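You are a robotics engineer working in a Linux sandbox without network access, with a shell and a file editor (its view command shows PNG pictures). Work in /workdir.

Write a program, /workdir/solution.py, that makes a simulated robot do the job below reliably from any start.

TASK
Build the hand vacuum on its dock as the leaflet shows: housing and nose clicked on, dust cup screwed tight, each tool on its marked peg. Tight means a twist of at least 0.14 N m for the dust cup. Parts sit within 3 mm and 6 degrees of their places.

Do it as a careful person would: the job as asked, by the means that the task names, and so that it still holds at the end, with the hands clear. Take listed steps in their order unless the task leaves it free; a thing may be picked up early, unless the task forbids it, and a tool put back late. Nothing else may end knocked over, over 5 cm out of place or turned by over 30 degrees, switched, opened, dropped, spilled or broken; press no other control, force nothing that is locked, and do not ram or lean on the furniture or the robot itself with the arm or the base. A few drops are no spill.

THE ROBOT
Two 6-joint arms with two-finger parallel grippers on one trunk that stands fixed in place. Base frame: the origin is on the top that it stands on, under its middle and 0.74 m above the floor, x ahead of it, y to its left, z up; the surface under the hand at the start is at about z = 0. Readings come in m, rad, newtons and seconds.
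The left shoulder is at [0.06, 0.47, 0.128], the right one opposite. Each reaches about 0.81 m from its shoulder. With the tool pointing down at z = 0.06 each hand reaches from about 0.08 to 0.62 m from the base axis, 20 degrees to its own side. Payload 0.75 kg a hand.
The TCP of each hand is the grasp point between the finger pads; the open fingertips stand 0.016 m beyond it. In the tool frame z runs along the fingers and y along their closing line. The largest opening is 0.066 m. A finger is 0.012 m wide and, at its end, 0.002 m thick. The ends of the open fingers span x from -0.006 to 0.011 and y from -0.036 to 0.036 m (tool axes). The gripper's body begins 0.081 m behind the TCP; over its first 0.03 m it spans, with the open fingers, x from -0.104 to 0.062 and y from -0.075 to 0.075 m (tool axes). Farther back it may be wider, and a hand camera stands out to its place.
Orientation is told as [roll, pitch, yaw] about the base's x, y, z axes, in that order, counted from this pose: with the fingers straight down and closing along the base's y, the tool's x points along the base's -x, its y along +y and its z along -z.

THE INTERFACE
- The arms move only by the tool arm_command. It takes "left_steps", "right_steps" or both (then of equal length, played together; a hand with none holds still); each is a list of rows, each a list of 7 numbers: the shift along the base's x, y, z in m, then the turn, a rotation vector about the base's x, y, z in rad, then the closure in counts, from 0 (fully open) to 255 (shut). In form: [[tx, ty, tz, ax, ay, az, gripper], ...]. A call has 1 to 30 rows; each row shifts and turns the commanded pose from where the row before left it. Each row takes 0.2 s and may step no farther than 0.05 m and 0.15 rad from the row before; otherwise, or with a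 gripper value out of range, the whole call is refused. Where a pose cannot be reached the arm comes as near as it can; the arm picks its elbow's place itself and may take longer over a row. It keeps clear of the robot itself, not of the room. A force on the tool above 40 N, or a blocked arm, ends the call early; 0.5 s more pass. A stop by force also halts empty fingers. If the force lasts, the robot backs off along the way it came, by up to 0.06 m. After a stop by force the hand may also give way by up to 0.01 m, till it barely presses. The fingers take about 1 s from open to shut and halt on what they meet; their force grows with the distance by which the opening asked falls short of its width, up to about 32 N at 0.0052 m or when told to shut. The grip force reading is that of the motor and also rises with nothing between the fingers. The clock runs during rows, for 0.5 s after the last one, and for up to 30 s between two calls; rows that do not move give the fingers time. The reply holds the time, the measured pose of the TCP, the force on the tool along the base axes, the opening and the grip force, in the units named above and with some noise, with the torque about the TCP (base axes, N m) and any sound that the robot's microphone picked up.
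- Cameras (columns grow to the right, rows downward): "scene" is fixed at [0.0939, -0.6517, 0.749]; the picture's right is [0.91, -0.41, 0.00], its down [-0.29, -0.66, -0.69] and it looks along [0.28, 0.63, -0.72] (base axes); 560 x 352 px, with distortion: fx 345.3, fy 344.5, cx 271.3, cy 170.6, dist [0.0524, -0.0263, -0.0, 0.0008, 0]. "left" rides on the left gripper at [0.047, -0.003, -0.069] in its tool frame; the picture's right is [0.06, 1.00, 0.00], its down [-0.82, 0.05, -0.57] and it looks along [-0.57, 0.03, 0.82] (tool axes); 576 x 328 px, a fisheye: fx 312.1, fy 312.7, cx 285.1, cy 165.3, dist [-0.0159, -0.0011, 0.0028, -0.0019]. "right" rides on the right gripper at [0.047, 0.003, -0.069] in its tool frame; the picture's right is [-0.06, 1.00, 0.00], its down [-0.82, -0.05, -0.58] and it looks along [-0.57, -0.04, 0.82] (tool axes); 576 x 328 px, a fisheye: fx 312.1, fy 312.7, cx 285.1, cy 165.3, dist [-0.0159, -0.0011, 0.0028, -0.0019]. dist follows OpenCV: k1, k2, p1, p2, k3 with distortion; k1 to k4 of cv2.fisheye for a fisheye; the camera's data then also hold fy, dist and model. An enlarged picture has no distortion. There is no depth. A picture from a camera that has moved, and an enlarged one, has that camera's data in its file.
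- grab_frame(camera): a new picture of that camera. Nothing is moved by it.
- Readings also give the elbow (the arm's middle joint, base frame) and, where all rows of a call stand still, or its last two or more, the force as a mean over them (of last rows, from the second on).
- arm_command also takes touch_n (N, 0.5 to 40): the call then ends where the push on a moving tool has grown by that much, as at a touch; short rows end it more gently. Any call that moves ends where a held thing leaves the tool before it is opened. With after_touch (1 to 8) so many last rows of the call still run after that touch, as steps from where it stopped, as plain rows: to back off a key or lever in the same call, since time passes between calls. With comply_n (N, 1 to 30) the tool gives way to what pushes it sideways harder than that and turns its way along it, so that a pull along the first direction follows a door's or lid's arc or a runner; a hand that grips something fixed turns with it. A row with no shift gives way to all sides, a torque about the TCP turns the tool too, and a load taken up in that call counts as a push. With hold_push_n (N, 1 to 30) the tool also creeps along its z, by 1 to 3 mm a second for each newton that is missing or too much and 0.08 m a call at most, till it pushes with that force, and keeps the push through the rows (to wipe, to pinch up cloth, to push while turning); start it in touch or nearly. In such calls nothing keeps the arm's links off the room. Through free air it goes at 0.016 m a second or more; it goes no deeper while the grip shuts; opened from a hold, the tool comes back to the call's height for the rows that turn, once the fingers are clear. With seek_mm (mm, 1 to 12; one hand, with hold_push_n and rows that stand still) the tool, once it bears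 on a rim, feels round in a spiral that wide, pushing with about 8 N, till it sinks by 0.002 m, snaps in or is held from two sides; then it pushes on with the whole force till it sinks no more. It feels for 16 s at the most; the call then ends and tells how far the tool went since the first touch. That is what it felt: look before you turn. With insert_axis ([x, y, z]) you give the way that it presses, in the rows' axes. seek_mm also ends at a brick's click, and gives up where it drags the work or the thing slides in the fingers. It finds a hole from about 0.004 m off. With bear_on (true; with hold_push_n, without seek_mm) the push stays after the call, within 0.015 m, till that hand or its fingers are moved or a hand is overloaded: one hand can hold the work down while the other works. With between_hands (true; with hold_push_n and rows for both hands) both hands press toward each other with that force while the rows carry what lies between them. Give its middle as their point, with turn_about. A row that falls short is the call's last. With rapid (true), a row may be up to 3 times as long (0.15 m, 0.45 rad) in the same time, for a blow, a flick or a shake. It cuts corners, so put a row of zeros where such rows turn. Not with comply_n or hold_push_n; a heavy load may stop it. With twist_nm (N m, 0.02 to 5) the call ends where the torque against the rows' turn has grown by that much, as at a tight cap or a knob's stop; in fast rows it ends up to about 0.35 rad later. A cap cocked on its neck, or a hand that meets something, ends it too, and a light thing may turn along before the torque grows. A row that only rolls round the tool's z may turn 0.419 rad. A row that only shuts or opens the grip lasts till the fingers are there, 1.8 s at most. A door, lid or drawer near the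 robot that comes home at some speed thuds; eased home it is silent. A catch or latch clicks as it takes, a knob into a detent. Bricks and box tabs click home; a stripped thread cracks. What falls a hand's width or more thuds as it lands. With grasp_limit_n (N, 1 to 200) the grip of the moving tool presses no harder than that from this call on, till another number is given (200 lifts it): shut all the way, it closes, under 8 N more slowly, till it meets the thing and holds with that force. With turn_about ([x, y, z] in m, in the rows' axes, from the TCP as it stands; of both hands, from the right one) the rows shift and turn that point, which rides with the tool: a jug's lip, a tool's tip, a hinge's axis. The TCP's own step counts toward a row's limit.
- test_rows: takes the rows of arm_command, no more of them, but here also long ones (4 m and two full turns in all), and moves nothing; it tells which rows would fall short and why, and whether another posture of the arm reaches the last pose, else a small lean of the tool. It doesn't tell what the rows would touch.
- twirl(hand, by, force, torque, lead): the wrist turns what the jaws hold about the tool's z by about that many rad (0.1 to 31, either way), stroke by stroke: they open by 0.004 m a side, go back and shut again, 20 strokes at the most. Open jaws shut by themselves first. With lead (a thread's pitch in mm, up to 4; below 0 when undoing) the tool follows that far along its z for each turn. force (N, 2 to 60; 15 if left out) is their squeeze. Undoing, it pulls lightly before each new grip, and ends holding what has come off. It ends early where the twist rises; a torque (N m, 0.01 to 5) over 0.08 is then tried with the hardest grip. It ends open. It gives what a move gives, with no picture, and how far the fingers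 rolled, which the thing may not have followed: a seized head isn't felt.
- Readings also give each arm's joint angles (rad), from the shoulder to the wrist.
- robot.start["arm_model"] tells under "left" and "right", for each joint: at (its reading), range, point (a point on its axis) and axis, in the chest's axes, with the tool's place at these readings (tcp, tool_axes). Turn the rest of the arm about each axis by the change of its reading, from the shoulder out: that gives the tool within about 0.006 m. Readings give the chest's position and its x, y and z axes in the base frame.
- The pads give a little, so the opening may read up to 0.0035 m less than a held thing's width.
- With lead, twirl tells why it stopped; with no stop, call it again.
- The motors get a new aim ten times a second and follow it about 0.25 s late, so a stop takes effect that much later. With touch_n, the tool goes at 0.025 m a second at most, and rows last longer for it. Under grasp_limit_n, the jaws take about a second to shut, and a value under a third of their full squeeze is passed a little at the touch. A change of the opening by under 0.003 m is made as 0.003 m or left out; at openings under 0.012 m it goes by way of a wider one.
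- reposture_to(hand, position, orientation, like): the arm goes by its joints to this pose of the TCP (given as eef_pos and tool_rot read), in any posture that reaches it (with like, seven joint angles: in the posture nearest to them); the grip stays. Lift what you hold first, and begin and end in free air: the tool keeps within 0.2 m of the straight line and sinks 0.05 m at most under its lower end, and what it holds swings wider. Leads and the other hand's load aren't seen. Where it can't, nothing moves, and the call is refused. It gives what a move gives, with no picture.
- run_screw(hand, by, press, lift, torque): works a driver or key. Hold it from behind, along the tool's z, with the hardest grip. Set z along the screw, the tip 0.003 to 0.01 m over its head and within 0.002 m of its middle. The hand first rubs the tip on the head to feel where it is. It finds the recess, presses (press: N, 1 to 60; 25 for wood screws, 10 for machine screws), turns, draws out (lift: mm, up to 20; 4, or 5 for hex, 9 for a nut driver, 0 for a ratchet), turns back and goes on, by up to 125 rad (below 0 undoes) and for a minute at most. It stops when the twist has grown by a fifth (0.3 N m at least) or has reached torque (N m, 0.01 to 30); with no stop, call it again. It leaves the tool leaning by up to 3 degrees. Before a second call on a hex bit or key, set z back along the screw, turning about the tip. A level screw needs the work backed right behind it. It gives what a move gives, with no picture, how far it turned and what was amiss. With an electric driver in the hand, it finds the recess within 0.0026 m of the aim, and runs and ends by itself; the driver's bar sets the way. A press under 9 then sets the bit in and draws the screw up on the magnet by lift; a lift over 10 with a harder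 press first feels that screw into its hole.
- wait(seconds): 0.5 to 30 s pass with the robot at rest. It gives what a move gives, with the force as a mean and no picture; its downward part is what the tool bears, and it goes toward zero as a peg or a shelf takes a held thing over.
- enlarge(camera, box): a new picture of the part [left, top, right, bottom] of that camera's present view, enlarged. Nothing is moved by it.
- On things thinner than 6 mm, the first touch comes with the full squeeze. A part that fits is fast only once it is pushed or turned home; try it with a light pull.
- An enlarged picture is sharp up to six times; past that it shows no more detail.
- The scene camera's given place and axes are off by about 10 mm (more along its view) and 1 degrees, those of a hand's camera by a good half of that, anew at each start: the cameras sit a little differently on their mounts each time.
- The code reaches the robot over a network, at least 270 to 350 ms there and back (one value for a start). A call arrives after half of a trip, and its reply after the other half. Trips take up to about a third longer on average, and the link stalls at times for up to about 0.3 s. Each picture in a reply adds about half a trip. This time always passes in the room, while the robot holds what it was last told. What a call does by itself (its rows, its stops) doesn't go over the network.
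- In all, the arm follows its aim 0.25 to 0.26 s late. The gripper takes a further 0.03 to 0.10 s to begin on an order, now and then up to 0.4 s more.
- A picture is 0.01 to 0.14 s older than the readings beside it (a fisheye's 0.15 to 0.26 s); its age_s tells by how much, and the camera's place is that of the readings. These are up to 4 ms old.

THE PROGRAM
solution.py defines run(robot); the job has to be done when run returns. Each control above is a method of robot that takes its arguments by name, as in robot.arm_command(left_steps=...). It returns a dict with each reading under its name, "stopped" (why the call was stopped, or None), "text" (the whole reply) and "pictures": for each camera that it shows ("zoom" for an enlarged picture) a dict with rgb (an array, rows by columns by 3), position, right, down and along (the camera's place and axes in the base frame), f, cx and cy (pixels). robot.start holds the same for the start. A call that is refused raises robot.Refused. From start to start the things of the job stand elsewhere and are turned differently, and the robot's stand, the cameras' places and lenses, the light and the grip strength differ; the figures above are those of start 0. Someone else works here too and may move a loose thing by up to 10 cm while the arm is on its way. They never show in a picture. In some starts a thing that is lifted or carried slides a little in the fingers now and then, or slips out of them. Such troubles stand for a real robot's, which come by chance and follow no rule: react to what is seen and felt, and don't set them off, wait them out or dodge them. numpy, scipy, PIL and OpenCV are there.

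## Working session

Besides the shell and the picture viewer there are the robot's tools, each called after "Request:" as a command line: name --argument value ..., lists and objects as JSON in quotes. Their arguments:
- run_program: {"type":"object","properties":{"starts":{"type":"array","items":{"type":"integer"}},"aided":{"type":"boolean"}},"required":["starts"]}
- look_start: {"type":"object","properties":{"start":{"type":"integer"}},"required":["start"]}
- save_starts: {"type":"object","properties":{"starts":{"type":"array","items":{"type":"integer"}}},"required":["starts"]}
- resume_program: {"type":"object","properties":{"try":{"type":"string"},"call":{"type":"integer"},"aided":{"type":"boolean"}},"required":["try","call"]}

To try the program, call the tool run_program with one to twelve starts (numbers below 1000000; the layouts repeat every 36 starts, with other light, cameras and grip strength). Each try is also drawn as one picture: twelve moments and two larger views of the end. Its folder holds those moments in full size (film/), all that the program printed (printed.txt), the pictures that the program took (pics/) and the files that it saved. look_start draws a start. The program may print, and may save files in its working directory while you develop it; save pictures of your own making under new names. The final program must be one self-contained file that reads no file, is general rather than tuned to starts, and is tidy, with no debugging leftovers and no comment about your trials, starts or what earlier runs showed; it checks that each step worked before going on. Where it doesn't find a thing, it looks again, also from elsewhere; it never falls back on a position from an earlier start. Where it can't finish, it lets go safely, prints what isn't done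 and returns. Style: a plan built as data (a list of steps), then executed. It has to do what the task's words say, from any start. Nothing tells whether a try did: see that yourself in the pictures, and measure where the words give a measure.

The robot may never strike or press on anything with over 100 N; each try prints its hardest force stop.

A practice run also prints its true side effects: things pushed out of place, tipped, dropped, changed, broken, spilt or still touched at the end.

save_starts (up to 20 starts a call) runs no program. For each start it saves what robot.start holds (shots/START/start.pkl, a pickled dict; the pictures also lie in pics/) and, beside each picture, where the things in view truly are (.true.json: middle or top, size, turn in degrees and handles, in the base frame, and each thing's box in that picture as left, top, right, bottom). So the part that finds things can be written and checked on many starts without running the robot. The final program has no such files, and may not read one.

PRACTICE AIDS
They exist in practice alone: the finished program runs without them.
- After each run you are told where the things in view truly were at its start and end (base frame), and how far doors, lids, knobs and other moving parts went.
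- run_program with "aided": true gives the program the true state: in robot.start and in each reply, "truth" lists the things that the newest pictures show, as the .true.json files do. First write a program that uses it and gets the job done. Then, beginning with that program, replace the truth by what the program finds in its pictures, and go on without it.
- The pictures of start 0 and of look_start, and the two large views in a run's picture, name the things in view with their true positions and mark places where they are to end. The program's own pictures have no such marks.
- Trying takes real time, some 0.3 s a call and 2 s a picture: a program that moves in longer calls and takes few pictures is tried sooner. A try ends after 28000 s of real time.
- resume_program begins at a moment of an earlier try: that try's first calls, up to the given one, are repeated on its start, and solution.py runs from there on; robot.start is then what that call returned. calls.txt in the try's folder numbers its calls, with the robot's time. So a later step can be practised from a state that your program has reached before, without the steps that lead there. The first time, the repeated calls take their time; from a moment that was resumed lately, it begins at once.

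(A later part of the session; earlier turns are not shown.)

```bash
cd /workdir && cat src/d*.py src/e*.py
```

```text
# ---------------------------------------------------------------- an arm

STIFFNESS = np.array([100.0, 228, 187, 102, 131, 33])  # N m per rad
FRICTION = np.array([4.3, 10, 8, 1.2, 1.3, 5]) * 1e-3  # rad that a joint trails its aim
STICKING = np.array([6, 8, 8, 0, 0, 12]) * 1e-3  # rad below which a step is lost, or jumps
SAG = np.array([0, 0.04, 0.025, 0.058, 0.035, 0])  # rad that the arm's weight takes per m of lever
LEVERS = np.array([0.55, 0.55, 0.45, 0.25, 0.25, 0.12])  # m that the hand sweeps per rad
TOOL_DOWN = np.diag([-1.0, 1, -1])
FRAME = np.array([576, 328])


class Arm:
    def __init__(self, cell, name):
        self.cell, self.name, self.side = cell, name, 1 if name == 'left' else -1
        picture = cell.robot.start['pictures'][name]
        self.lens = {key: picture[key] for key in ('f', 'cx', 'cy')}
        axes = turn(turn_of(np.c_[picture['right'], picture['down'], picture['along']]))
        self.offsets = np.zeros(6)
        self.mount = self.given_mount = invert(self.pose) @ pose(picture['position'], axes)
        self.aim, self.aim_known = self.readings, False
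        self.way, self.trim = np.zeros(6), np.zeros(6)
        self.closure, self.spare, self.load, self.grasp = 0, WIDEST, None, None

    @property
    def readings(self):
        return np.delete(self.cell.state[self.name + '_joint angles'], 2)

    @property
    def joints(self):
        return self.readings + self.offsets

    @property
    def pose(self):
        return forward(self.side, self.joints)

    @property
    def opening(self):
        return self.cell.state[self.name + '_grip_width']

    @property
    def wrench(self):
        state = self.cell.state
        return np.r_[state.get(self.name + '_mean force', state[self.name + '_contact_force']),
                     state[self.name + '_moment']]

    @property
    def other(self):
        return next(arm for arm in self.cell.arms if arm is not self)

    @property
    def grips(self):
        return self.closure == 255

    @property
    def cargo(self):
        """Corners of what the hand holds, in the tool frame."""
        return carry(invert(self.grasp), self.load.shape.corners) if self.load else NOTHING

    def outline(self):
        shape = Group([(fingers(self.opening), pose()), (PALM, pose())])
        return Thing(self.name, shape, self.pose)

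    def balls(self, q, opening, cargo=NOTHING):
        """Centres and radii of balls that cover the fingers, the cargo and the arm."""
        tool, elbow, wrist, _ = links(self.side, q)
        rest = np.vstack([cargo, PALM_BALLS[:, :3]])
        hand = np.concatenate([carry(tool, finger_points(opening)), carry(tool, rest)], -2)
        part = np.linspace(0.2, 1, 5)[:, None]
        limbs = [a[..., None, :] + part * (b - a)[..., None, :]
                 for a, b in ((wrist, elbow), (elbow, shoulder(self.side)))]
        radii = np.r_[np.zeros(hand.shape[-2] - len(PALM_BALLS)), PALM_BALLS[:, 3], [0.042] * 10]
        return np.concatenate([hand] + limbs, -2), radii

    def aim_for(self, q, push=0):
        """What to ask of the motors, so that the arm comes to these angles and pushes down so hard."""
        give = -jacobian(self.side, q)[2] * (push / STIFFNESS - SAG)
        return q - self.offsets + give + self.way * FRICTION + self.trim

    def send(self, aims, hold=2, **options):
        """Leads the motors through these joint angles."""
        rows = []
        for aim in aims:
            step = gap(forward(self.side, aim), forward(self.side, self.aim))
            count = int(max(norm(step[:3]) / 0.049, norm(step[3:]) / 0.149)) + 1
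            rows += [[*(step / count).tolist(), self.closure]] * count
            self.aim = aim
        rows += [[0, 0, 0, 0, 0, 0, self.closure]] * hold
        for first in range(0, len(rows), 30):
            steps = {self.name + '_steps': rows[first:first + 30]}
            stopped = self.cell.call('arm_command', **steps, **options)['stopped']
            if stopped:
                self.aim, self.aim_known, self.way = self.readings, False, np.zeros(6)
                raise Stopped(f'the {self.name} arm was stopped: {stopped}')

    def follow(self, route, speed=0.2, hold=2, push=0, **options):
        """Moves smoothly through joint angles, at up to this many metres a second."""
        route = np.vstack([self.joints, route])
        route = np.vstack([route[:1]] + [np.linspace(a, b, int(abs(b - a).max() / 0.05) + 2)[1:]
                                         for a, b in zip(route, route[1:])])
        tool = forward(self.side, route)
        turns = turn_of(tool[1:, :3, :3] @ tool[:-1, :3, :3].transpose(0, 2, 1))
        lengths = np.r_[0, np.cumsum(1e-9 + np.max([
            norm(np.diff(tool[:, :3, 3], axis=0)), 0.32 * norm(turns),
            0.25 * abs(np.diff(route, axis=0)).max(1)], 0))]
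        count = int(lengths[-1] / (0.2 * speed) + 2)
        pace = np.minimum(np.minimum(np.arange(count) + 1, np.arange(count, 0, -1)), 2)
        if lengths[-1] > 0.06:
            self.trim = np.zeros(6)
        aims, last, self.way = [], route[0], np.zeros(6)
        for mark in np.cumsum(pace) / pace.sum() * lengths[-1]:
            q = np.array([np.interp(mark, lengths, column) for column in route.T])
            moves = abs(q - last) > 0.7e-3
            self.way, last = np.where(moves, np.sign(q - last), self.way), np.where(moves, q, last)
            aims.append(self.aim_for(q, push))
        self.send(aims, hold, **options)
        if len(aims) > 5: log('      follow', self.name, len(aims), ((self.joints - route[-1]) * 1e3).round(0))  #DEV

    def line(self, goal):
        """Joint angles along the straight way to a pose."""
        start = self.pose
        step = gap(goal, start)
        count = int(max(norm(step[:3]) / 0.01, norm(step[3:]) / 0.06)) + 1
        return inverse(self.side, np.array([nudged(start, step * k / count, start[:3, 3])
                                            for k in range(1, count + 1)]))

    def slide(self, goal, speed=0.08, hold=2, **options):
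        route = self.line(goal)
        if not reachable(route).all():
            raise NoWay(f'the {self.name} arm does not reach')
        self.follow(route, speed, hold, **options)

    def ease(self, goal, point=ORIGIN, hold=1):
        """Brings a point of the tool to a near goal. The wrist makes up for joints that would stick."""
        q, exact, weights = self.joints, inverse(self.side, goal), 1 / spread(0.3, 2, 0.7, 2)
        if not reachable(exact):
            raise NoWay(f'the {self.name} arm does not reach')
        free = abs(exact - q) >= STICKING
        for _ in range(3):
            slopes = jacobian(self.side, q, point) * weights[:, None]
            error = gap(goal, forward(self.side, q), point) * weights
            q[free] += np.linalg.lstsq(slopes[:, free], error, rcond=None)[0]
        self.follow([q], 0.04, hold)
        return q

    def settle(self, goal, point=ORIGIN, within=(0.5, 2.5, 1.2), rounds=3):
        """Eases to a goal in free air till the point is within (mm across, mm up, degrees) of it."""
        for attempt in range(rounds + 1):
            error = gap(goal, self.pose, point)
            log('     settle', (error * np.repeat([1e3, 1 / DEG], 3)).round(1))  #DEV
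            if attempt == rounds or (abs(error) < spread(*within, 3)).all():
                break
            missed = self.ease(goal, point, hold=2) - self.joints
            self.trim[3:5] += np.clip(missed[3:5], -4e-3, 4e-3)
        if norm(error[:2]) > 4 * MM or abs(error[2]) > 6 * MM:
            raise Trouble(f'something holds the {self.name} arm back')

    def relax(self):
        """Stops pushing."""
        self.follow([self.joints], hold=1)

    def reset_aim(self):
        """Tells the robot the whole commanded pose, which rows only shift. Needs free air."""
        aim = self.aim_for(self.joints)
        T = forward(self.side, aim)
        angles = Rotation.from_matrix(T[:3, :3] @ TOOL_DOWN).as_euler('xyz')
        try:
            self.cell.call('reposture_to', hand=self.name, position=T[:3, 3].tolist(),
                           orientation=angles.tolist(), like=np.insert(aim, 2, 0).tolist())
            self.aim, self.aim_known = aim, True
        except NoWay:
            self.aim, self.aim_known = aim, False

    def jaws(self, opening, force=200):
        self.closure = int(np.clip((WIDEST - opening) / WIDEST * 255, 0, 255))
        self.send([], hold=1, grasp_limit_n=force)

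    def picture(self, point=None, half=None):
        """An enlarged picture that spans so far round a point, or the middle of the view."""
        middle, size = np.array([self.lens['cx'], FRAME[1] / 2]), FRAME[1] / 2
        if point is not None:
            v = local(self.pose @ self.mount, point)
            angle = np.arctan2(norm(v[:2]), v[2])
            size = np.clip(self.lens['f'] * np.arctan2(half, norm(v)), 30, 190)
            middle = (self.lens['cx'], self.lens['cy']) + self.lens['f'] * angle * unit(v[:2])
        halves = np.minimum(size, FRAME / 2)
        middle = np.clip(middle, halves, FRAME - halves)
        box = np.r_[middle - halves, middle + halves].tolist()
        return View(self.cell.call('enlarge', camera=self.name, box=box)['pictures']['zoom'], self)


# ---------------------------------------------------------------- the room and ways through it

ARM_FOOT = Turned([(0, 0), (120, 0), (120, 35), (92, 80), (80, 170), (0, 170)])
UNKNOWN = [Hull(grid((50, 800), (-350, 350), (0, 120))), Hull(grid((180, 800), (-650, 650), (0, 120))),
           Hull(grid((490, 800), (-330, 330), (0, 120)).tolist()
                + grid((570, 800), (-330, 330), (290,)).tolist())]
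FAR, CRUISING = 0.03, 0.095  # room that is plenty; height that clears whatever stands on the board


class Cell:
    """Both arms and all that is known to stand round them."""

    def __init__(self, robot):
        self.robot, self.state, self.heard = robot, robot.start, ''
        self.arms = [Arm(self, name) for name in ('left', 'right')]
        self.things = {k: Thing('unknown', shape, pose()) for k, shape in enumerate(UNKNOWN)}
        self.feet = [Thing('foot', ARM_FOOT, pose((x, y, 0)))
                     for x, y in ((0.06, 0.47), (0.06, -0.47), (-0.05, 0))]
        self.setbacks = 0

    def call(self, control, **arguments):
        try:
            reply = getattr(self.robot, control)(**arguments)
        except self.robot.Refused as refusal:
            dev.n += 1; log('  !! refused', control, refusal)  #DEV
            raise NoWay(f'{control} was refused: {refusal}') from refusal
        self.state = reply if 'left_joint angles' in reply else self.state
        self.heard += str(reply.get('heard', ''))
        dev.call(self, control, arguments, reply)  #DEV
        for arm in self.arms:
            if arm.load:
                arm.load.pose = arm.pose @ invert(arm.grasp)
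        return reply

    def whim(self, shape):
        """Random costs, so that a try after a setback goes another way."""
        return 0.25 * min(self.setbacks, 4) * RANDOM.random(shape)

    def nearer_arm(self, point):
        return min(self.arms, key=lambda arm: norm(point - shoulder(arm.side)))

    def obstacles(self, but=()):
        carried = [arm.load for arm in self.arms]
        return [thing for thing in (*self.things.values(), *self.feet)
                if thing.name not in but and thing not in carried]

    def rooms(self, arm, q, opening=None, cargo=None, but=(), alone=False):
        """Distances of the arm and its cargo from the table, itself, the other arm and each thing."""
        opening = arm.opening if opening is None else opening
        centres, radii = arm.balls(q, opening, arm.cargo if cargo is None else cargo)
        palm, limbs = centres[:, -10 - len(PALM_BALLS):-13, None], centres[:, None, -10:]
        rooms = [(centres[:, :-3, 2] - radii[:-3]).min(1),
                 (norm(palm - limbs).min(2) - PALM_BALLS[:-3, 3]).min(1) - 0.04]
        if not alone:
            others, sizes = arm.other.balls(arm.other.joints, arm.other.opening, arm.other.cargo)
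            near = norm(centres - others.mean(0)) < norm(others - others.mean(0)).max() + 0.12
            room = np.ones(near.shape)
            room[near] = (cdist(centres[near], others) - np.maximum(sizes, 0.008)).min(1, initial=1)
            rooms.append((room - radii).min(1) - 0.005)
        centres, radii = centres[:, :-3], radii[:-3]
        low, high = centres.min(1), centres.max(1)
        for thing in self.obstacles(but):
            corners = carry(thing.pose, thing.shape.corners)
            near = ((low < corners.max(0) + 0.07) & (high > corners.min(0) - 0.07)).all(1)
            rooms.append(np.full(len(q), FAR))
            if near.any():
                rooms[-1][near] = (thing.shape.distance(local(thing.pose, centres[near])) - radii).min(1)
        return np.transpose(rooms)

    def clearance(self, arm, q, *details, **more):
        return np.minimum(self.rooms(arm, q, *details, **more).min(1), FAR)

    @staticmethod
    def ways(arm, goal):
        """Postures, and ways through them from the arm's own (0) to the goal (1), the shortest first."""
        nodes, exits, middles = [arm.joints, goal], [[0], [1]], [[]]
        for end, own in zip(nodes[:2], exits):
            T = forward(arm.side, end)
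            inward = unit((shoulder(arm.side) - T[:3, 3]) * (1, 1, 0))
            for up, back, home in grid((0, 0.05, 0.11, 0.18), (0, 0.07), (0, 0.09))[1:]:
                q = inverse(arm.side, shifted(T, up * UP - back * T[:3, 2] + home * inward))
                if reachable(q):
                    own.append(len(nodes))
                    nodes.append(q)
        for waist, lift in grid(np.linspace(arm.joints[0], goal[0], 3), (-0.9, -0.4)):
            middles.append([len(nodes)])
            nodes.append(np.r_[waist, lift, 1.1 - lift, (arm.joints[3:] + goal[3:]) / 2])
        lengths = cdist(nodes * LEVERS, nodes * LEVERS)
        ways = [list(dict.fromkeys([0, a, *middle, b, 1]))
                for a, middle, b in itertools.product(exits[0], middles, exits[1])]
        ways.sort(key=lambda way: lengths[way[:-1], way[1:]].sum() + 0.02 * len(way))
        return np.array(nodes), lengths, ways

    def route(self, arm, goal, margin, height):
        """A short way of straight legs in joint space that keeps this margin and height, or None.

        Near its two ends it need only win room from what they are close to.
        """
        nodes, lengths, ways = self.ways(arm, goal)
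        tips, at_ends = forward(arm.side, nodes[:2])[:, :3, 3], self.rooms(arm, nodes[:2])
        if at_ends[1].min() < 0:
            return None
        margins, slopes = np.full((2, at_ends.shape[1]), [[margin], [8 * margin]])
        margins[0], slopes[0] = height, 8 * height
        clear = {}

        def is_clear(leg):
            if leg not in clear:
                q = np.linspace(*nodes[list(leg)], int(lengths[leg] / 0.014) + 2)
                away = np.maximum(cdist(forward(arm.side, q)[:, :3, 3], tips) - 0.01, 0)
                wanted = (at_ends - 1.5 * MM + slopes * away[..., None]).min(1)
                clear[leg] = (self.rooms(arm, q) >= np.minimum(margins, wanted)).all()
            return clear[leg]

        for way in ways:
            legs = sorted(zip(way, way[1:]), key=lambda leg: (leg not in clear, lengths[leg]))
            if all(map(is_clear, legs)):
                return nodes[way[1:]]
            if len(clear) > 150:
                break
        return None

    def drive(self, arm, goal):
        """Goes to a posture by a free way, and checks that the arm has got there."""
        for _ in range(3):
            ways = (self.route(arm, goal, *room) for room in ((0.018, CRUISING), (0.012, 0.03), (0.006, 0.01)))
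            way = next((way for way in ways if way is not None), None)
            if way is None:
                log('  no way', arm.name, arm.joints, goal, (self.rooms(arm, np.array([arm.joints, goal])) * 1e3).round(0))  #DEV
                raise NoWay(f'no free way for the {arm.name} arm')
            arm.follow(way, 0.16 if arm.load else 0.22, hold=1)
            arrived = abs((arm.joints - goal) * LEVERS).max() < 7 * MM
            if not arrived or not arm.aim_known and self.clearance(arm, arm.joints[None]) > 0.02:
                log('  !! reset', arm.name, arrived, goal, arm.joints - goal)  #DEV
                arm.reset_aim()
            if arrived:
                return
        raise Trouble(f'the {arm.name} arm does not get where it is sent')

    def travel(self, arm, goal):
        """Drives to a posture, with the other arm out of the way unless that holds something."""
        if not arm.other.grips:
            self.park(arm.other)
        self.drive(arm, goal)

    def park(self, arm):
        goal = inverse(arm.side, pose((0.27, 0.42 * arm.side, 0.3), pointing(-0.3 * arm.side, 0.2)))
        if abs(arm.joints - goal).max() > 0.1:
            self.drive(arm, goal)

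    def viewpoints(self, arm, point, distances, elevations, rolls=(0,)):
        """Free postures whose camera looks at the point, as joints and (heading, elevation, distance)."""
        ahead = np.arctan2(*(point - shoulder(arm.side))[1::-1])
        choices = grid(ahead + np.arange(-5, 6) * 0.3, elevations, distances, rolls)
        heading, elevation, distance, roll = choices.T
        sight = pointing(heading, np.pi / 2 - elevation)
        axes = sight @ about(2, roll) @ about(1, 25 * DEG)
        eyes = point - distance[:, None] * sight[..., 2]
        q = inverse(arm.side, pose(eyes - axes @ arm.mount[:3, 3], axes))
        free = reachable(q)
        if free.any():
            free[free] = self.clearance(arm, q[free], alone=not arm.other.grips) > 0.022
        if not free.any():
            raise NoWay(f'the {arm.name} camera gets no view')
        return q[free], choices[free]
```

```bash
cd /workdir && sed -n 180,260p src/b_shapes.py; cat src/f*.py src/g*.py
```

```text
    def edges(self, eye, step):
        lines = []
        for k, a, b, way in itertools.product(range(3), *[(1, -1)] * 3):
            run, signs = np.eye(3)[k], np.roll([0, a, b], k)
            centre = self.middle + self.core * signs
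            sight = (eye - centre) * (1 - run)
            sine = min(1, self.rounding / norm(sight))
            normal = sine * unit(sight) + way * np.sqrt(1 - sine ** 2) * np.cross(run, unit(sight))
            if (normal * signs).min() >= 0 and normal[2] > -0.5:
                lines.append(centre + self.rounding * normal + np.outer((-1, 1), run * self.core))
        return along_lines(lines, step)


class Group(Shape):
    """Shapes that belong together, each with its pose."""

    def __init__(self, members):
        self.members = members
        self.bound(np.vstack([carry(T, shape.corners) for shape, T in members]))

    def distance(self, points):
        return np.min([shape.distance(local(T, points)) for shape, T in self.members], 0)

    def hides(self, points, eye, but=None):
        hidden = np.zeros(len(points), bool)
        for k, (shape, T) in enumerate(self.members):
            if k != but:
                hidden |= shape.hides(local(T, points), local(T, eye))
        return hidden

    def edges(self, eye, step):
        points, tangents = [], []
        for k, (shape, T) in enumerate(self.members):
            own, runs = shape.edges(local(T, eye), step)
            seen = ~self.hides(carry(T, own), eye, but=k)
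            points.append(carry(T, own[seen]))
            tangents.append(runs[seen] @ T[:3, :3].T)
        return np.vstack(points), np.vstack(tangents)


@dataclass(eq=False)
class Thing:
    name: str
    shape: Shape
    pose: np.ndarray

    @property
    def centre(self):
        return carry(self.pose, self.shape.middle)

    def at(self, where):
        return Thing(self.name, self.shape, where)


# The gripper, in the tool frame. A finger's y counts from its inner face.
FINGER_LEVELS = [(16, -2, 10, 0, 2), (8, -5, 11, 0.5, 5), (0, -8, 12, 1, 9), (-10, -11, 14, 2, 13),
                 (-21, -15, 17, 3, 18), (-33, -20, 23, 4, 23), (-45, -24, 30, 5, 27),
                 (-58, -28, 28, 6, 29), (-76, -20, 20, 6, 29)]  # z, range of x, range of y
FINGER_POINTS = np.vstack([grid((x0, (x0 + x1) / 2, x1), (y0, y1), (z,))
                           for z, x0, x1, y0, y1 in FINGER_LEVELS])
FINGER = Hull(FINGER_POINTS, [[(8.7, 0, 15.1), (-0.4, -0.2, 14.7)],
                              [(-1.5, 0, 13.8), (-14.2, 3.6, -20.6)],
                              [(8.7, 1.8, 14.7), (15.6, 17.5, -20.3)]])
PALM = Group([(Hull(grid(*box)), pose()) for box in (
    [(-22, 25), (-77, 77), (-102, -77)], [(-42, 25), (-35, 35), (-230, -102)],
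    [(-115, -42), (-25, 25), (-145, -100)])])
PALM_BALLS = np.vstack([grid((-8, 12), np.linspace(-64, 64, 7), (-90,), (16,)),
                        [(50, 0, -87, 17), (-88, 0, -122, 31), (-55, 0, -128, 20),
                         (-10, 0, -128, 40), (0, 0, -168, 42), (0, 0, -205, 42)]]) * MM
WIDEST = 66 * MM


def finger_points(opening):
    one = FINGER_POINTS * MM + np.multiply.outer(opening, (0, 0.5, 0))[..., None, :]
    return np.concatenate([one, one * (1, -1, 1)], -2)


def fingers(opening):
    return Group([(FINGER, pose((0, way * opening / 2, 0), np.diag([1.0, way, 1.0])))
                  for way in (1, -1)])



# ---------------------------------------------------------------- calibration

def mount_from_fingers(cell, arm):
    """Where the camera sits on the hand, from a picture of the fingers."""
    for attempt in range(4):
        arm.jaws((46 + 4 * attempt) * MM)
        view = arm.picture()
        view.blockers = []
        tries = [Thing('fingers', fingers(arm.opening), arm.pose) for _ in range(3)]
        scores = [locate(view, thing, spread(6, 6, 0.8, 0.8)) for thing in tries]
        log('fingers', arm.name, np.round(scores, 2))  #DEV
        keep('fingers', view, [tries[np.argmax(scores)]], opening=arm.opening)  #DEV
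        if max(scores) > 0.5:
            arm.jaws(WIDEST)
            return invert(tries[np.argmax(scores)].pose) @ view.pose
        arm.follow([arm.joints + (0.1, 0, 0, 0, 0, 0.3)])
    raise Trouble(f'the {arm.name} camera does not see its fingers')


class Calibration:
    """Joint offsets and camera mounts of both arms, from many sights of the dock."""

    def __init__(self, cell):
        self.cell, self.sights = cell, []
        self.by_fingers = [mount_from_fingers(cell, arm) for arm in cell.arms]
        for arm, mount in zip(cell.arms, self.by_fingers):
            arm.mount = mount

    def add(self, view, dock, start):
        """Takes in that the view shows the dock at the pose `start`, and solves anew."""
        self.sights.append((view.arm, view.readings, invert(view.pose) @ start))
        arms = self.cell.arms

        def unpack(x):
            mounts = [nudged(arm.given_mount, step, arm.given_mount[:3, 3])
                      for arm, step in zip(arms, x[12:24].reshape(2, 6))]
            place = pose((*(start[:2, 3] + x[24:26]), BOARD_TOP), about(2, yaw(start) + x[26]))
            return x[:12].reshape(2, 6), mounts, place

        def misfit(x):
            offsets, mounts, place = unpack(x)
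            terms = [offsets.ravel() / np.tile([0.8, 0.5, 0.5, 2, 1.5, 1.5], 2) / DEG,
                     x[12:24] / np.tile(spread(6, 6, 0.6, 0.6), 2)]
            terms += [gap(invert(seen), invert(mount)) / spread(0.5, 0.6, 0.4, 0.4)
                      for seen, mount in zip(self.by_fingers, mounts)]
            for arm, readings, seen in self.sights:
                k = arms.index(arm)
                error = gap(forward(arm.side, readings + offsets[k]) @ mounts[k] @ seen, place)
                terms.append(error / spread(0.6, 0.7, 0.2, 0.15))
            return np.concatenate(terms)

        solution = least_squares(misfit, np.zeros(27), loss='soft_l1', f_scale=2.5, x_scale=0.01,
                                 max_nfev=12, ftol=1e-3)
        offsets, mounts, dock.pose = unpack(solution.x)
        for arm, own, mount in zip(arms, offsets, mounts):
            arm.offsets, arm.mount = own, mount
        log('  calib', np.degrees(offsets).round(1).tolist(), dock.pose[:2, 3], np.degrees(yaw(dock.pose)).round(1), 'worst', abs(solution.fun[24:]).max().round(1))  #DEV

    def look_round(self, arm, dock, wanted=5):
        """Looks at the dock from postures that differ as much as they can."""
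        q, _ = self.cell.viewpoints(arm, dock.centre, (0.27, 0.32, 0.38), np.arange(0.5, 1.5, 0.15),
                                    rolls=(-0.6, 0, 0.6))
        weights, taken = np.array([3, 2, 2, 1, 1.5, 0.5]), [arm.joints]
        for _ in range(wanted + 4):
            sights = sum(sight[0] is arm for sight in self.sights)
            if sights >= wanted:
                return
            novelty = cdist(q * weights, taken * weights).min(1)
            taken.append(q[np.argmax(novelty - 0.45 * norm((q - arm.joints) * weights))])
            try:
                self.cell.travel(arm, taken[-1])
            except NoWay:
                continue
            view = arm.picture(dock.centre, 0.17 if sights < 2 else 0.14)
            unsure = (spread(14, 10, 2.5, 2.5), spread(5, 5, 1.5, 1.5), spread(2.5, 2.5, 0.6, 0.6))
            tries = [dock.at(dock.pose) for _ in range(3 if sights < 2 else 1)]
            scores = [locate(view, thing, unsure[min(sights, 2)]) for thing in tries]
            log('dock', arm.name, np.round(scores, 2), (gap(tries[np.argmax(scores)].pose, dock.pose) * np.repeat([1e3, 1 / DEG], 3)).round(1))  #DEV
            keep('dock', view, [tries[np.argmax(scores)]])  #DEV
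            if max(scores) > 0.3:
                self.add(view, dock, tries[np.argmax(scores)].pose)
        if sights < 3:
            raise Trouble(f'the {arm.name} camera sees too little of the dock')


# ---------------------------------------------------------------- finding things

Guess = namedtuple('Guess', 'thing evidence share')


def evidence(view, things, shifts=np.zeros((1, 3)), leeway=0.7 * MM):
    """How much the picture speaks for each thing at each shift, counted in spots."""
    pixels = leeway * view.focal / norm(things[0].centre - view.eye)
    lines = view.lines(min((0, 1, 2, 4, 8, 12), key=lambda blur: abs(np.hypot(blur, 1) - pixels)))
    lens, rows, scores = view.lens, view.size[1] // 2, []
    moves = (lens @ shifts.T).astype(np.float32)[:, :, None]
    for thing in things:
        points, tangents, weights, spots, paints = thing.shape.sketch(local(thing.pose, view.eye))
        rays = lens @ (carry(thing.pose, np.vstack([points, spots])) - view.eye).T
        count, runs = len(points), lens @ thing.pose[:3, :3] @ tangents.T
        wanted = -doubled(unit((runs[:2] * rays[2, :count] - rays[:2, :count] * runs[2]).T))
        x, y, z = moves + rays.astype(np.float32)[:, None]
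        x, y = x / np.maximum(z, MM), y / np.maximum(z, MM)
        found = cv2.remap(lines, x[:, :count], y[:, :count], cv2.INTER_LINEAR)
        agree = np.clip(found[..., 0] * wanted[:, 0] + found[..., 1] * wanted[:, 1], 0, 1)
        scores.append((agree - 0.3 * found[..., 2]) @ weights.astype(np.float32))
        if len(spots):
            x, y = x[:, count:] / 2, y[:, count:] / 2
            y = np.where((y > 0) & (y < rows - 1), y + paints.astype(np.float32) * int(rows), -9)
            scores[-1] += 0.4 * cv2.remap(view.tones, x, y, cv2.INTER_LINEAR).sum(1)
    return np.array(scores)


def certainty(view, thing):
    """The evidence for a part as a share of the most that there could be."""
    _, _, weights, _, paints = thing.shape.sketch(local(thing.pose, view.eye))
    return evidence(view, [thing]).item() / (0.7 * weights.sum() + 0.4 * np.where(paints, 1, 0.15).sum())


def level_grid(across, along, step):
    return grid(np.arange(-across, across + 1e-6, step), np.arange(-along, along + 1e-6, step), [0])


def best_guesses(things, shifts, scores, count, alike=3):
    """The things that score best, each at its best shift. Few of one name point the same way."""
    guesses = []
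    for k in np.argsort(-scores.max(1)):
        twins = [other for other in guesses if other.name == things[k].name
                 and other.pose[:3, 2] @ things[k].pose[:3, 2] > 0.8]
        if len(twins) < alike:
            guesses.append(things[k].at(shifted(things[k].pose, shifts[scores[k].argmax()])))
        if len(guesses) == count:
            break
    return guesses


def find_dock(views):
    """The view that shows the dock best and the dock in it, which may yet be some degrees off."""
    shifts, found = level_grid(0.2, 0.2, 0.01), []
    for view in views:
        middle = view.on_level(view.size[None] / 2, BOARD_TOP)[0]
        turned = [Thing('dock', DOCK, pose(middle, about(2, angle))) for angle in np.arange(30) * np.pi / 15]
        for dock in best_guesses(turned, shifts, evidence(view, turned, shifts, 6 * MM), 3):
            locate(view, dock, spread(8, 18, 3, 5))
            found.append((evidence(view, [dock]).item(), view, dock))
        if max(score for score, _, _ in found) > 90:
            break
    log('dock guesses', np.round([f[0] for f in found], 1))  #DEV
    return max(found, key=lambda entry: entry[0])


def find_upright(views, name, shape, middle, across, along):
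    """A big thing that stands about square to the robot, somewhere round the middle."""
    thing = Thing(name, shape, pose(middle))
    for reach, step in ((1, 8 * MM), (0.1, 2 * MM)):
        shifts = level_grid(across * reach, along * reach, step)
        turned = [thing.at(thing.pose @ pose(axes=about(2, k * step / shape.radius))) for k in range(-3, 4)]
        scores = sum(evidence(view, turned, shifts, step) for view in views)
        thing, = best_guesses(turned, shifts, scores, 1)
    log(name, thing.pose[:3, 3], yaw(thing.pose) / DEG, scores.max())  #DEV
    return thing, scores.max()


def ground(points, floors):
    """The height of the table, the board or the dock's plate under each point."""
    height = np.zeros(points.shape[:-1])
    for floor in floors:
        slab = PLATE if floor.shape is DOCK else floor.shape
        over = slab.distance(local(floor.pose, points) * (1, 1, 0) + slab.middle) < 0
        height = np.maximum(height, over * (floor.pose[2, 3] + slab.corners[:, 2].max()))
    return height


def resting(name, axes, spot, floors):
    """The part with these axes and its middle over the spot, let down on the ground."""
    shape = PARTS[name]
    corners = (shape.corners - shape.middle) @ axes.T
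    middle = np.r_[spot[:2], (ground(corners + spot, floors) - corners[:, 2]).max()]
    return Thing(name, shape, pose(middle - axes @ shape.middle, axes))


def attitudes(name):
    """Axes of the part as it may stand or lie on level ground."""
    spins = [0] if PARTS[name].round else np.arange(6) * np.pi / 6
    ways = [*grid([0], (0, np.pi), spins), *grid(np.arange(20) * np.pi / 10, [LYING[name] * DEG], [0])]
    return [about(2, heading) @ about(1, tilt) @ about(2, spin) for heading, tilt, spin in ways]


TABLE_ROWS, TABLE_COLUMNS = 126, 262
TABLE = grid(np.arange(TABLE_ROWS) * 5 + 20, np.arange(TABLE_COLUMNS) * 5 - 655, [28]) * MM


def peaks(values, least):
    """The spots of the table where the values peak, the highest first."""
    values = values.reshape(TABLE_ROWS, TABLE_COLUMNS).astype(np.float32)
    found = np.flatnonzero((values == cv2.dilate(values, np.ones((9, 9)))) & (values > least))
    return list(TABLE[found[np.argsort(-values.ravel()[found])]])


def odd_spots(views, known):
    """Spots where the views agree on colours or bent edges that no known thing accounts for."""
    votes, voters = np.zeros((2, len(TABLE)))
    for view in views:
        mask = view.open_ground(known)[::2, ::2]
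        field = cv2.resize(view.field(0), mask.shape[::-1], interpolation=cv2.INTER_AREA)
        colour = np.max([view.paints[2], *view.paints[4:]], 0)
        layers = np.dstack([field, norm(field), colour, np.ones_like(mask)]) * mask[..., None]
        layers = cv2.GaussianBlur(layers, (0, 0), 0.007 * view.focal / view.eye[2])
        odd = 3 * (layers[..., 2] - norm(layers[..., :2])) + layers[..., 3]
        pixels = view.project(TABLE).reshape(TABLE_ROWS, TABLE_COLUMNS, 2) / 2
        vote, voter = sample(np.dstack([odd, layers[..., 4]]) * mask[..., None], pixels).reshape(-1, 2).T
        votes, voters = votes + vote, voters + voter
    return peaks(votes / (voters + 0.3), 0.08)


def likely_spots(views, name, known, floors):
    """Spots where the part, standing or lying, would fit the views best."""
    things = [resting(name, axes, np.zeros(3), ()) for axes in attitudes(name)[::2]]
    shifts = TABLE * (1, 1, 0) + np.outer(ground(TABLE, floors), UP)
    scores, voters = np.zeros((len(things), len(TABLE))), np.zeros(len(TABLE))
    for view in views:
        seen = view.shows(shifts + 0.025 * UP, known)
        if seen.any():
            scores[:, seen] += evidence(view, things, shifts[seen], 4 * MM)
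        voters += seen
    return peaks(scores.max(0) / (voters + 1), 0)


def clashes(thing, others):
    """Whether the thing reaches deep into any of the others."""
    points = carry(thing.pose, np.vstack([thing.shape.corners, thing.shape.middle]))
    return any(other.shape.distance(local(other.pose, points)).min() < -8 * MM
               or norm(other.centre - thing.centre) < 28 * MM for other in others)


def refine(views, thing, level):
    """Shifts and turns a part in ever smaller steps to where the views speak most for it."""
    turns = np.vstack([np.zeros(3), UP, -UP] if level else [np.zeros(3), np.eye(3), -np.eye(3)])
    for step in np.array([4, 2.5, 1.5, 1]) * MM:
        tries = [thing.at(nudged(thing.pose, np.r_[0, 0, 0, vector], thing.centre))
                 for vector in turns * 1.4 * step / thing.shape.radius]
        nudges = grid(*[np.arange(-2, 3)] * 3) * step * (1, 1, 0.3 if level else 0.8)
        scores = sum(evidence(view, tries, nudges, 0.7 * step) for view in views)
        thing, = best_guesses(tries, nudges, scores, 1)
    return Guess(thing, scores.max() / len(views), np.mean([certainty(view, thing) for view in views]))


def explain(views, spot, names, known, floors):
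    """The parts that may lie at the spot, the likeliest first."""
    around = spot + level_grid(0.03, 0.03, 0.02)
    worth = [view.shows(around, known).mean() ** 3 * min(unit(view.eye - spot)[2], 0.85)
             / norm(view.eye - spot) for view in views]
    views = [views[k] for k in np.argsort(worth)[::-1][:5] if worth[k] > 0.2 * max(worth)]
    if not views:
        return []
    ways = level_grid(0.048, 0.048, 0.048)
    slope = np.cross(ground(spot + ways, floors) @ ways, UP).round(6)
    things = [resting(name, axes, spot, floors) for name in names for axes in attitudes(name)]
    if slope.any():
        tip = np.r_[0, 0, 0, 19 * DEG * unit(slope)]
        things += [thing.at(nudged(thing.pose, tip, thing.centre)) for thing in things]
    shifts = level_grid(0.036, 0.036, 0.004)
    scores = sum(evidence(view, things, shifts, 3 * MM) for view in views[:3])
    things = best_guesses(things, shifts, scores, 8, alike=2)
    if not slope.any():
        things = [resting(thing.name, thing.pose[:3, :3], thing.centre, floors) for thing in things]
    guesses = [refine(views, thing, level=not slope.any()) for thing in things]
    return ranked(guess for guess in guesses if not clashes(guess.thing, known))


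def ranked(guesses):
    return sorted(guesses, key=lambda guess: -guess.evidence)


def find_parts(views, names, known, floors):
    """Finds as many of the named parts as it can: the plain ones first, then the rest among them."""
    found = []
    for least in (0.45, 0.25):
        taken = [*known, *(guess.thing for guess in found)]
        left = [name for name in names if all(name != thing.name for thing in taken)]
        spots = odd_spots(views, taken)[:len(left) + 5] if left else []
        if least < 0.45:
            spots += [spot for name in left for spot in likely_spots(views, name, taken, floors)[:2]]
        guesses = []
        for k, spot in enumerate(spots):
            if all(norm(spot - other) > 0.02 for other in spots[:k]):
                own = explain(views, spot, left, taken, floors)  #DEV
                log('  spot', spot[:2], [(g.thing.name.split()[0], int(g.evidence), round(float(g.share), 2), int(lean(g.thing.pose) / DEG)) for g in own[:5]])  #DEV
                guesses += own; continue  #DEV
                guesses += explain(views, spot, left, taken, floors)
        for guess in ranked(guesses):
            if guess.thing.name in left and not clashes(guess.thing, taken):
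                left.remove(guess.thing.name)
                taken.append(guess.thing)
                found += [guess] * bool(guess.share > least)
    return found
```

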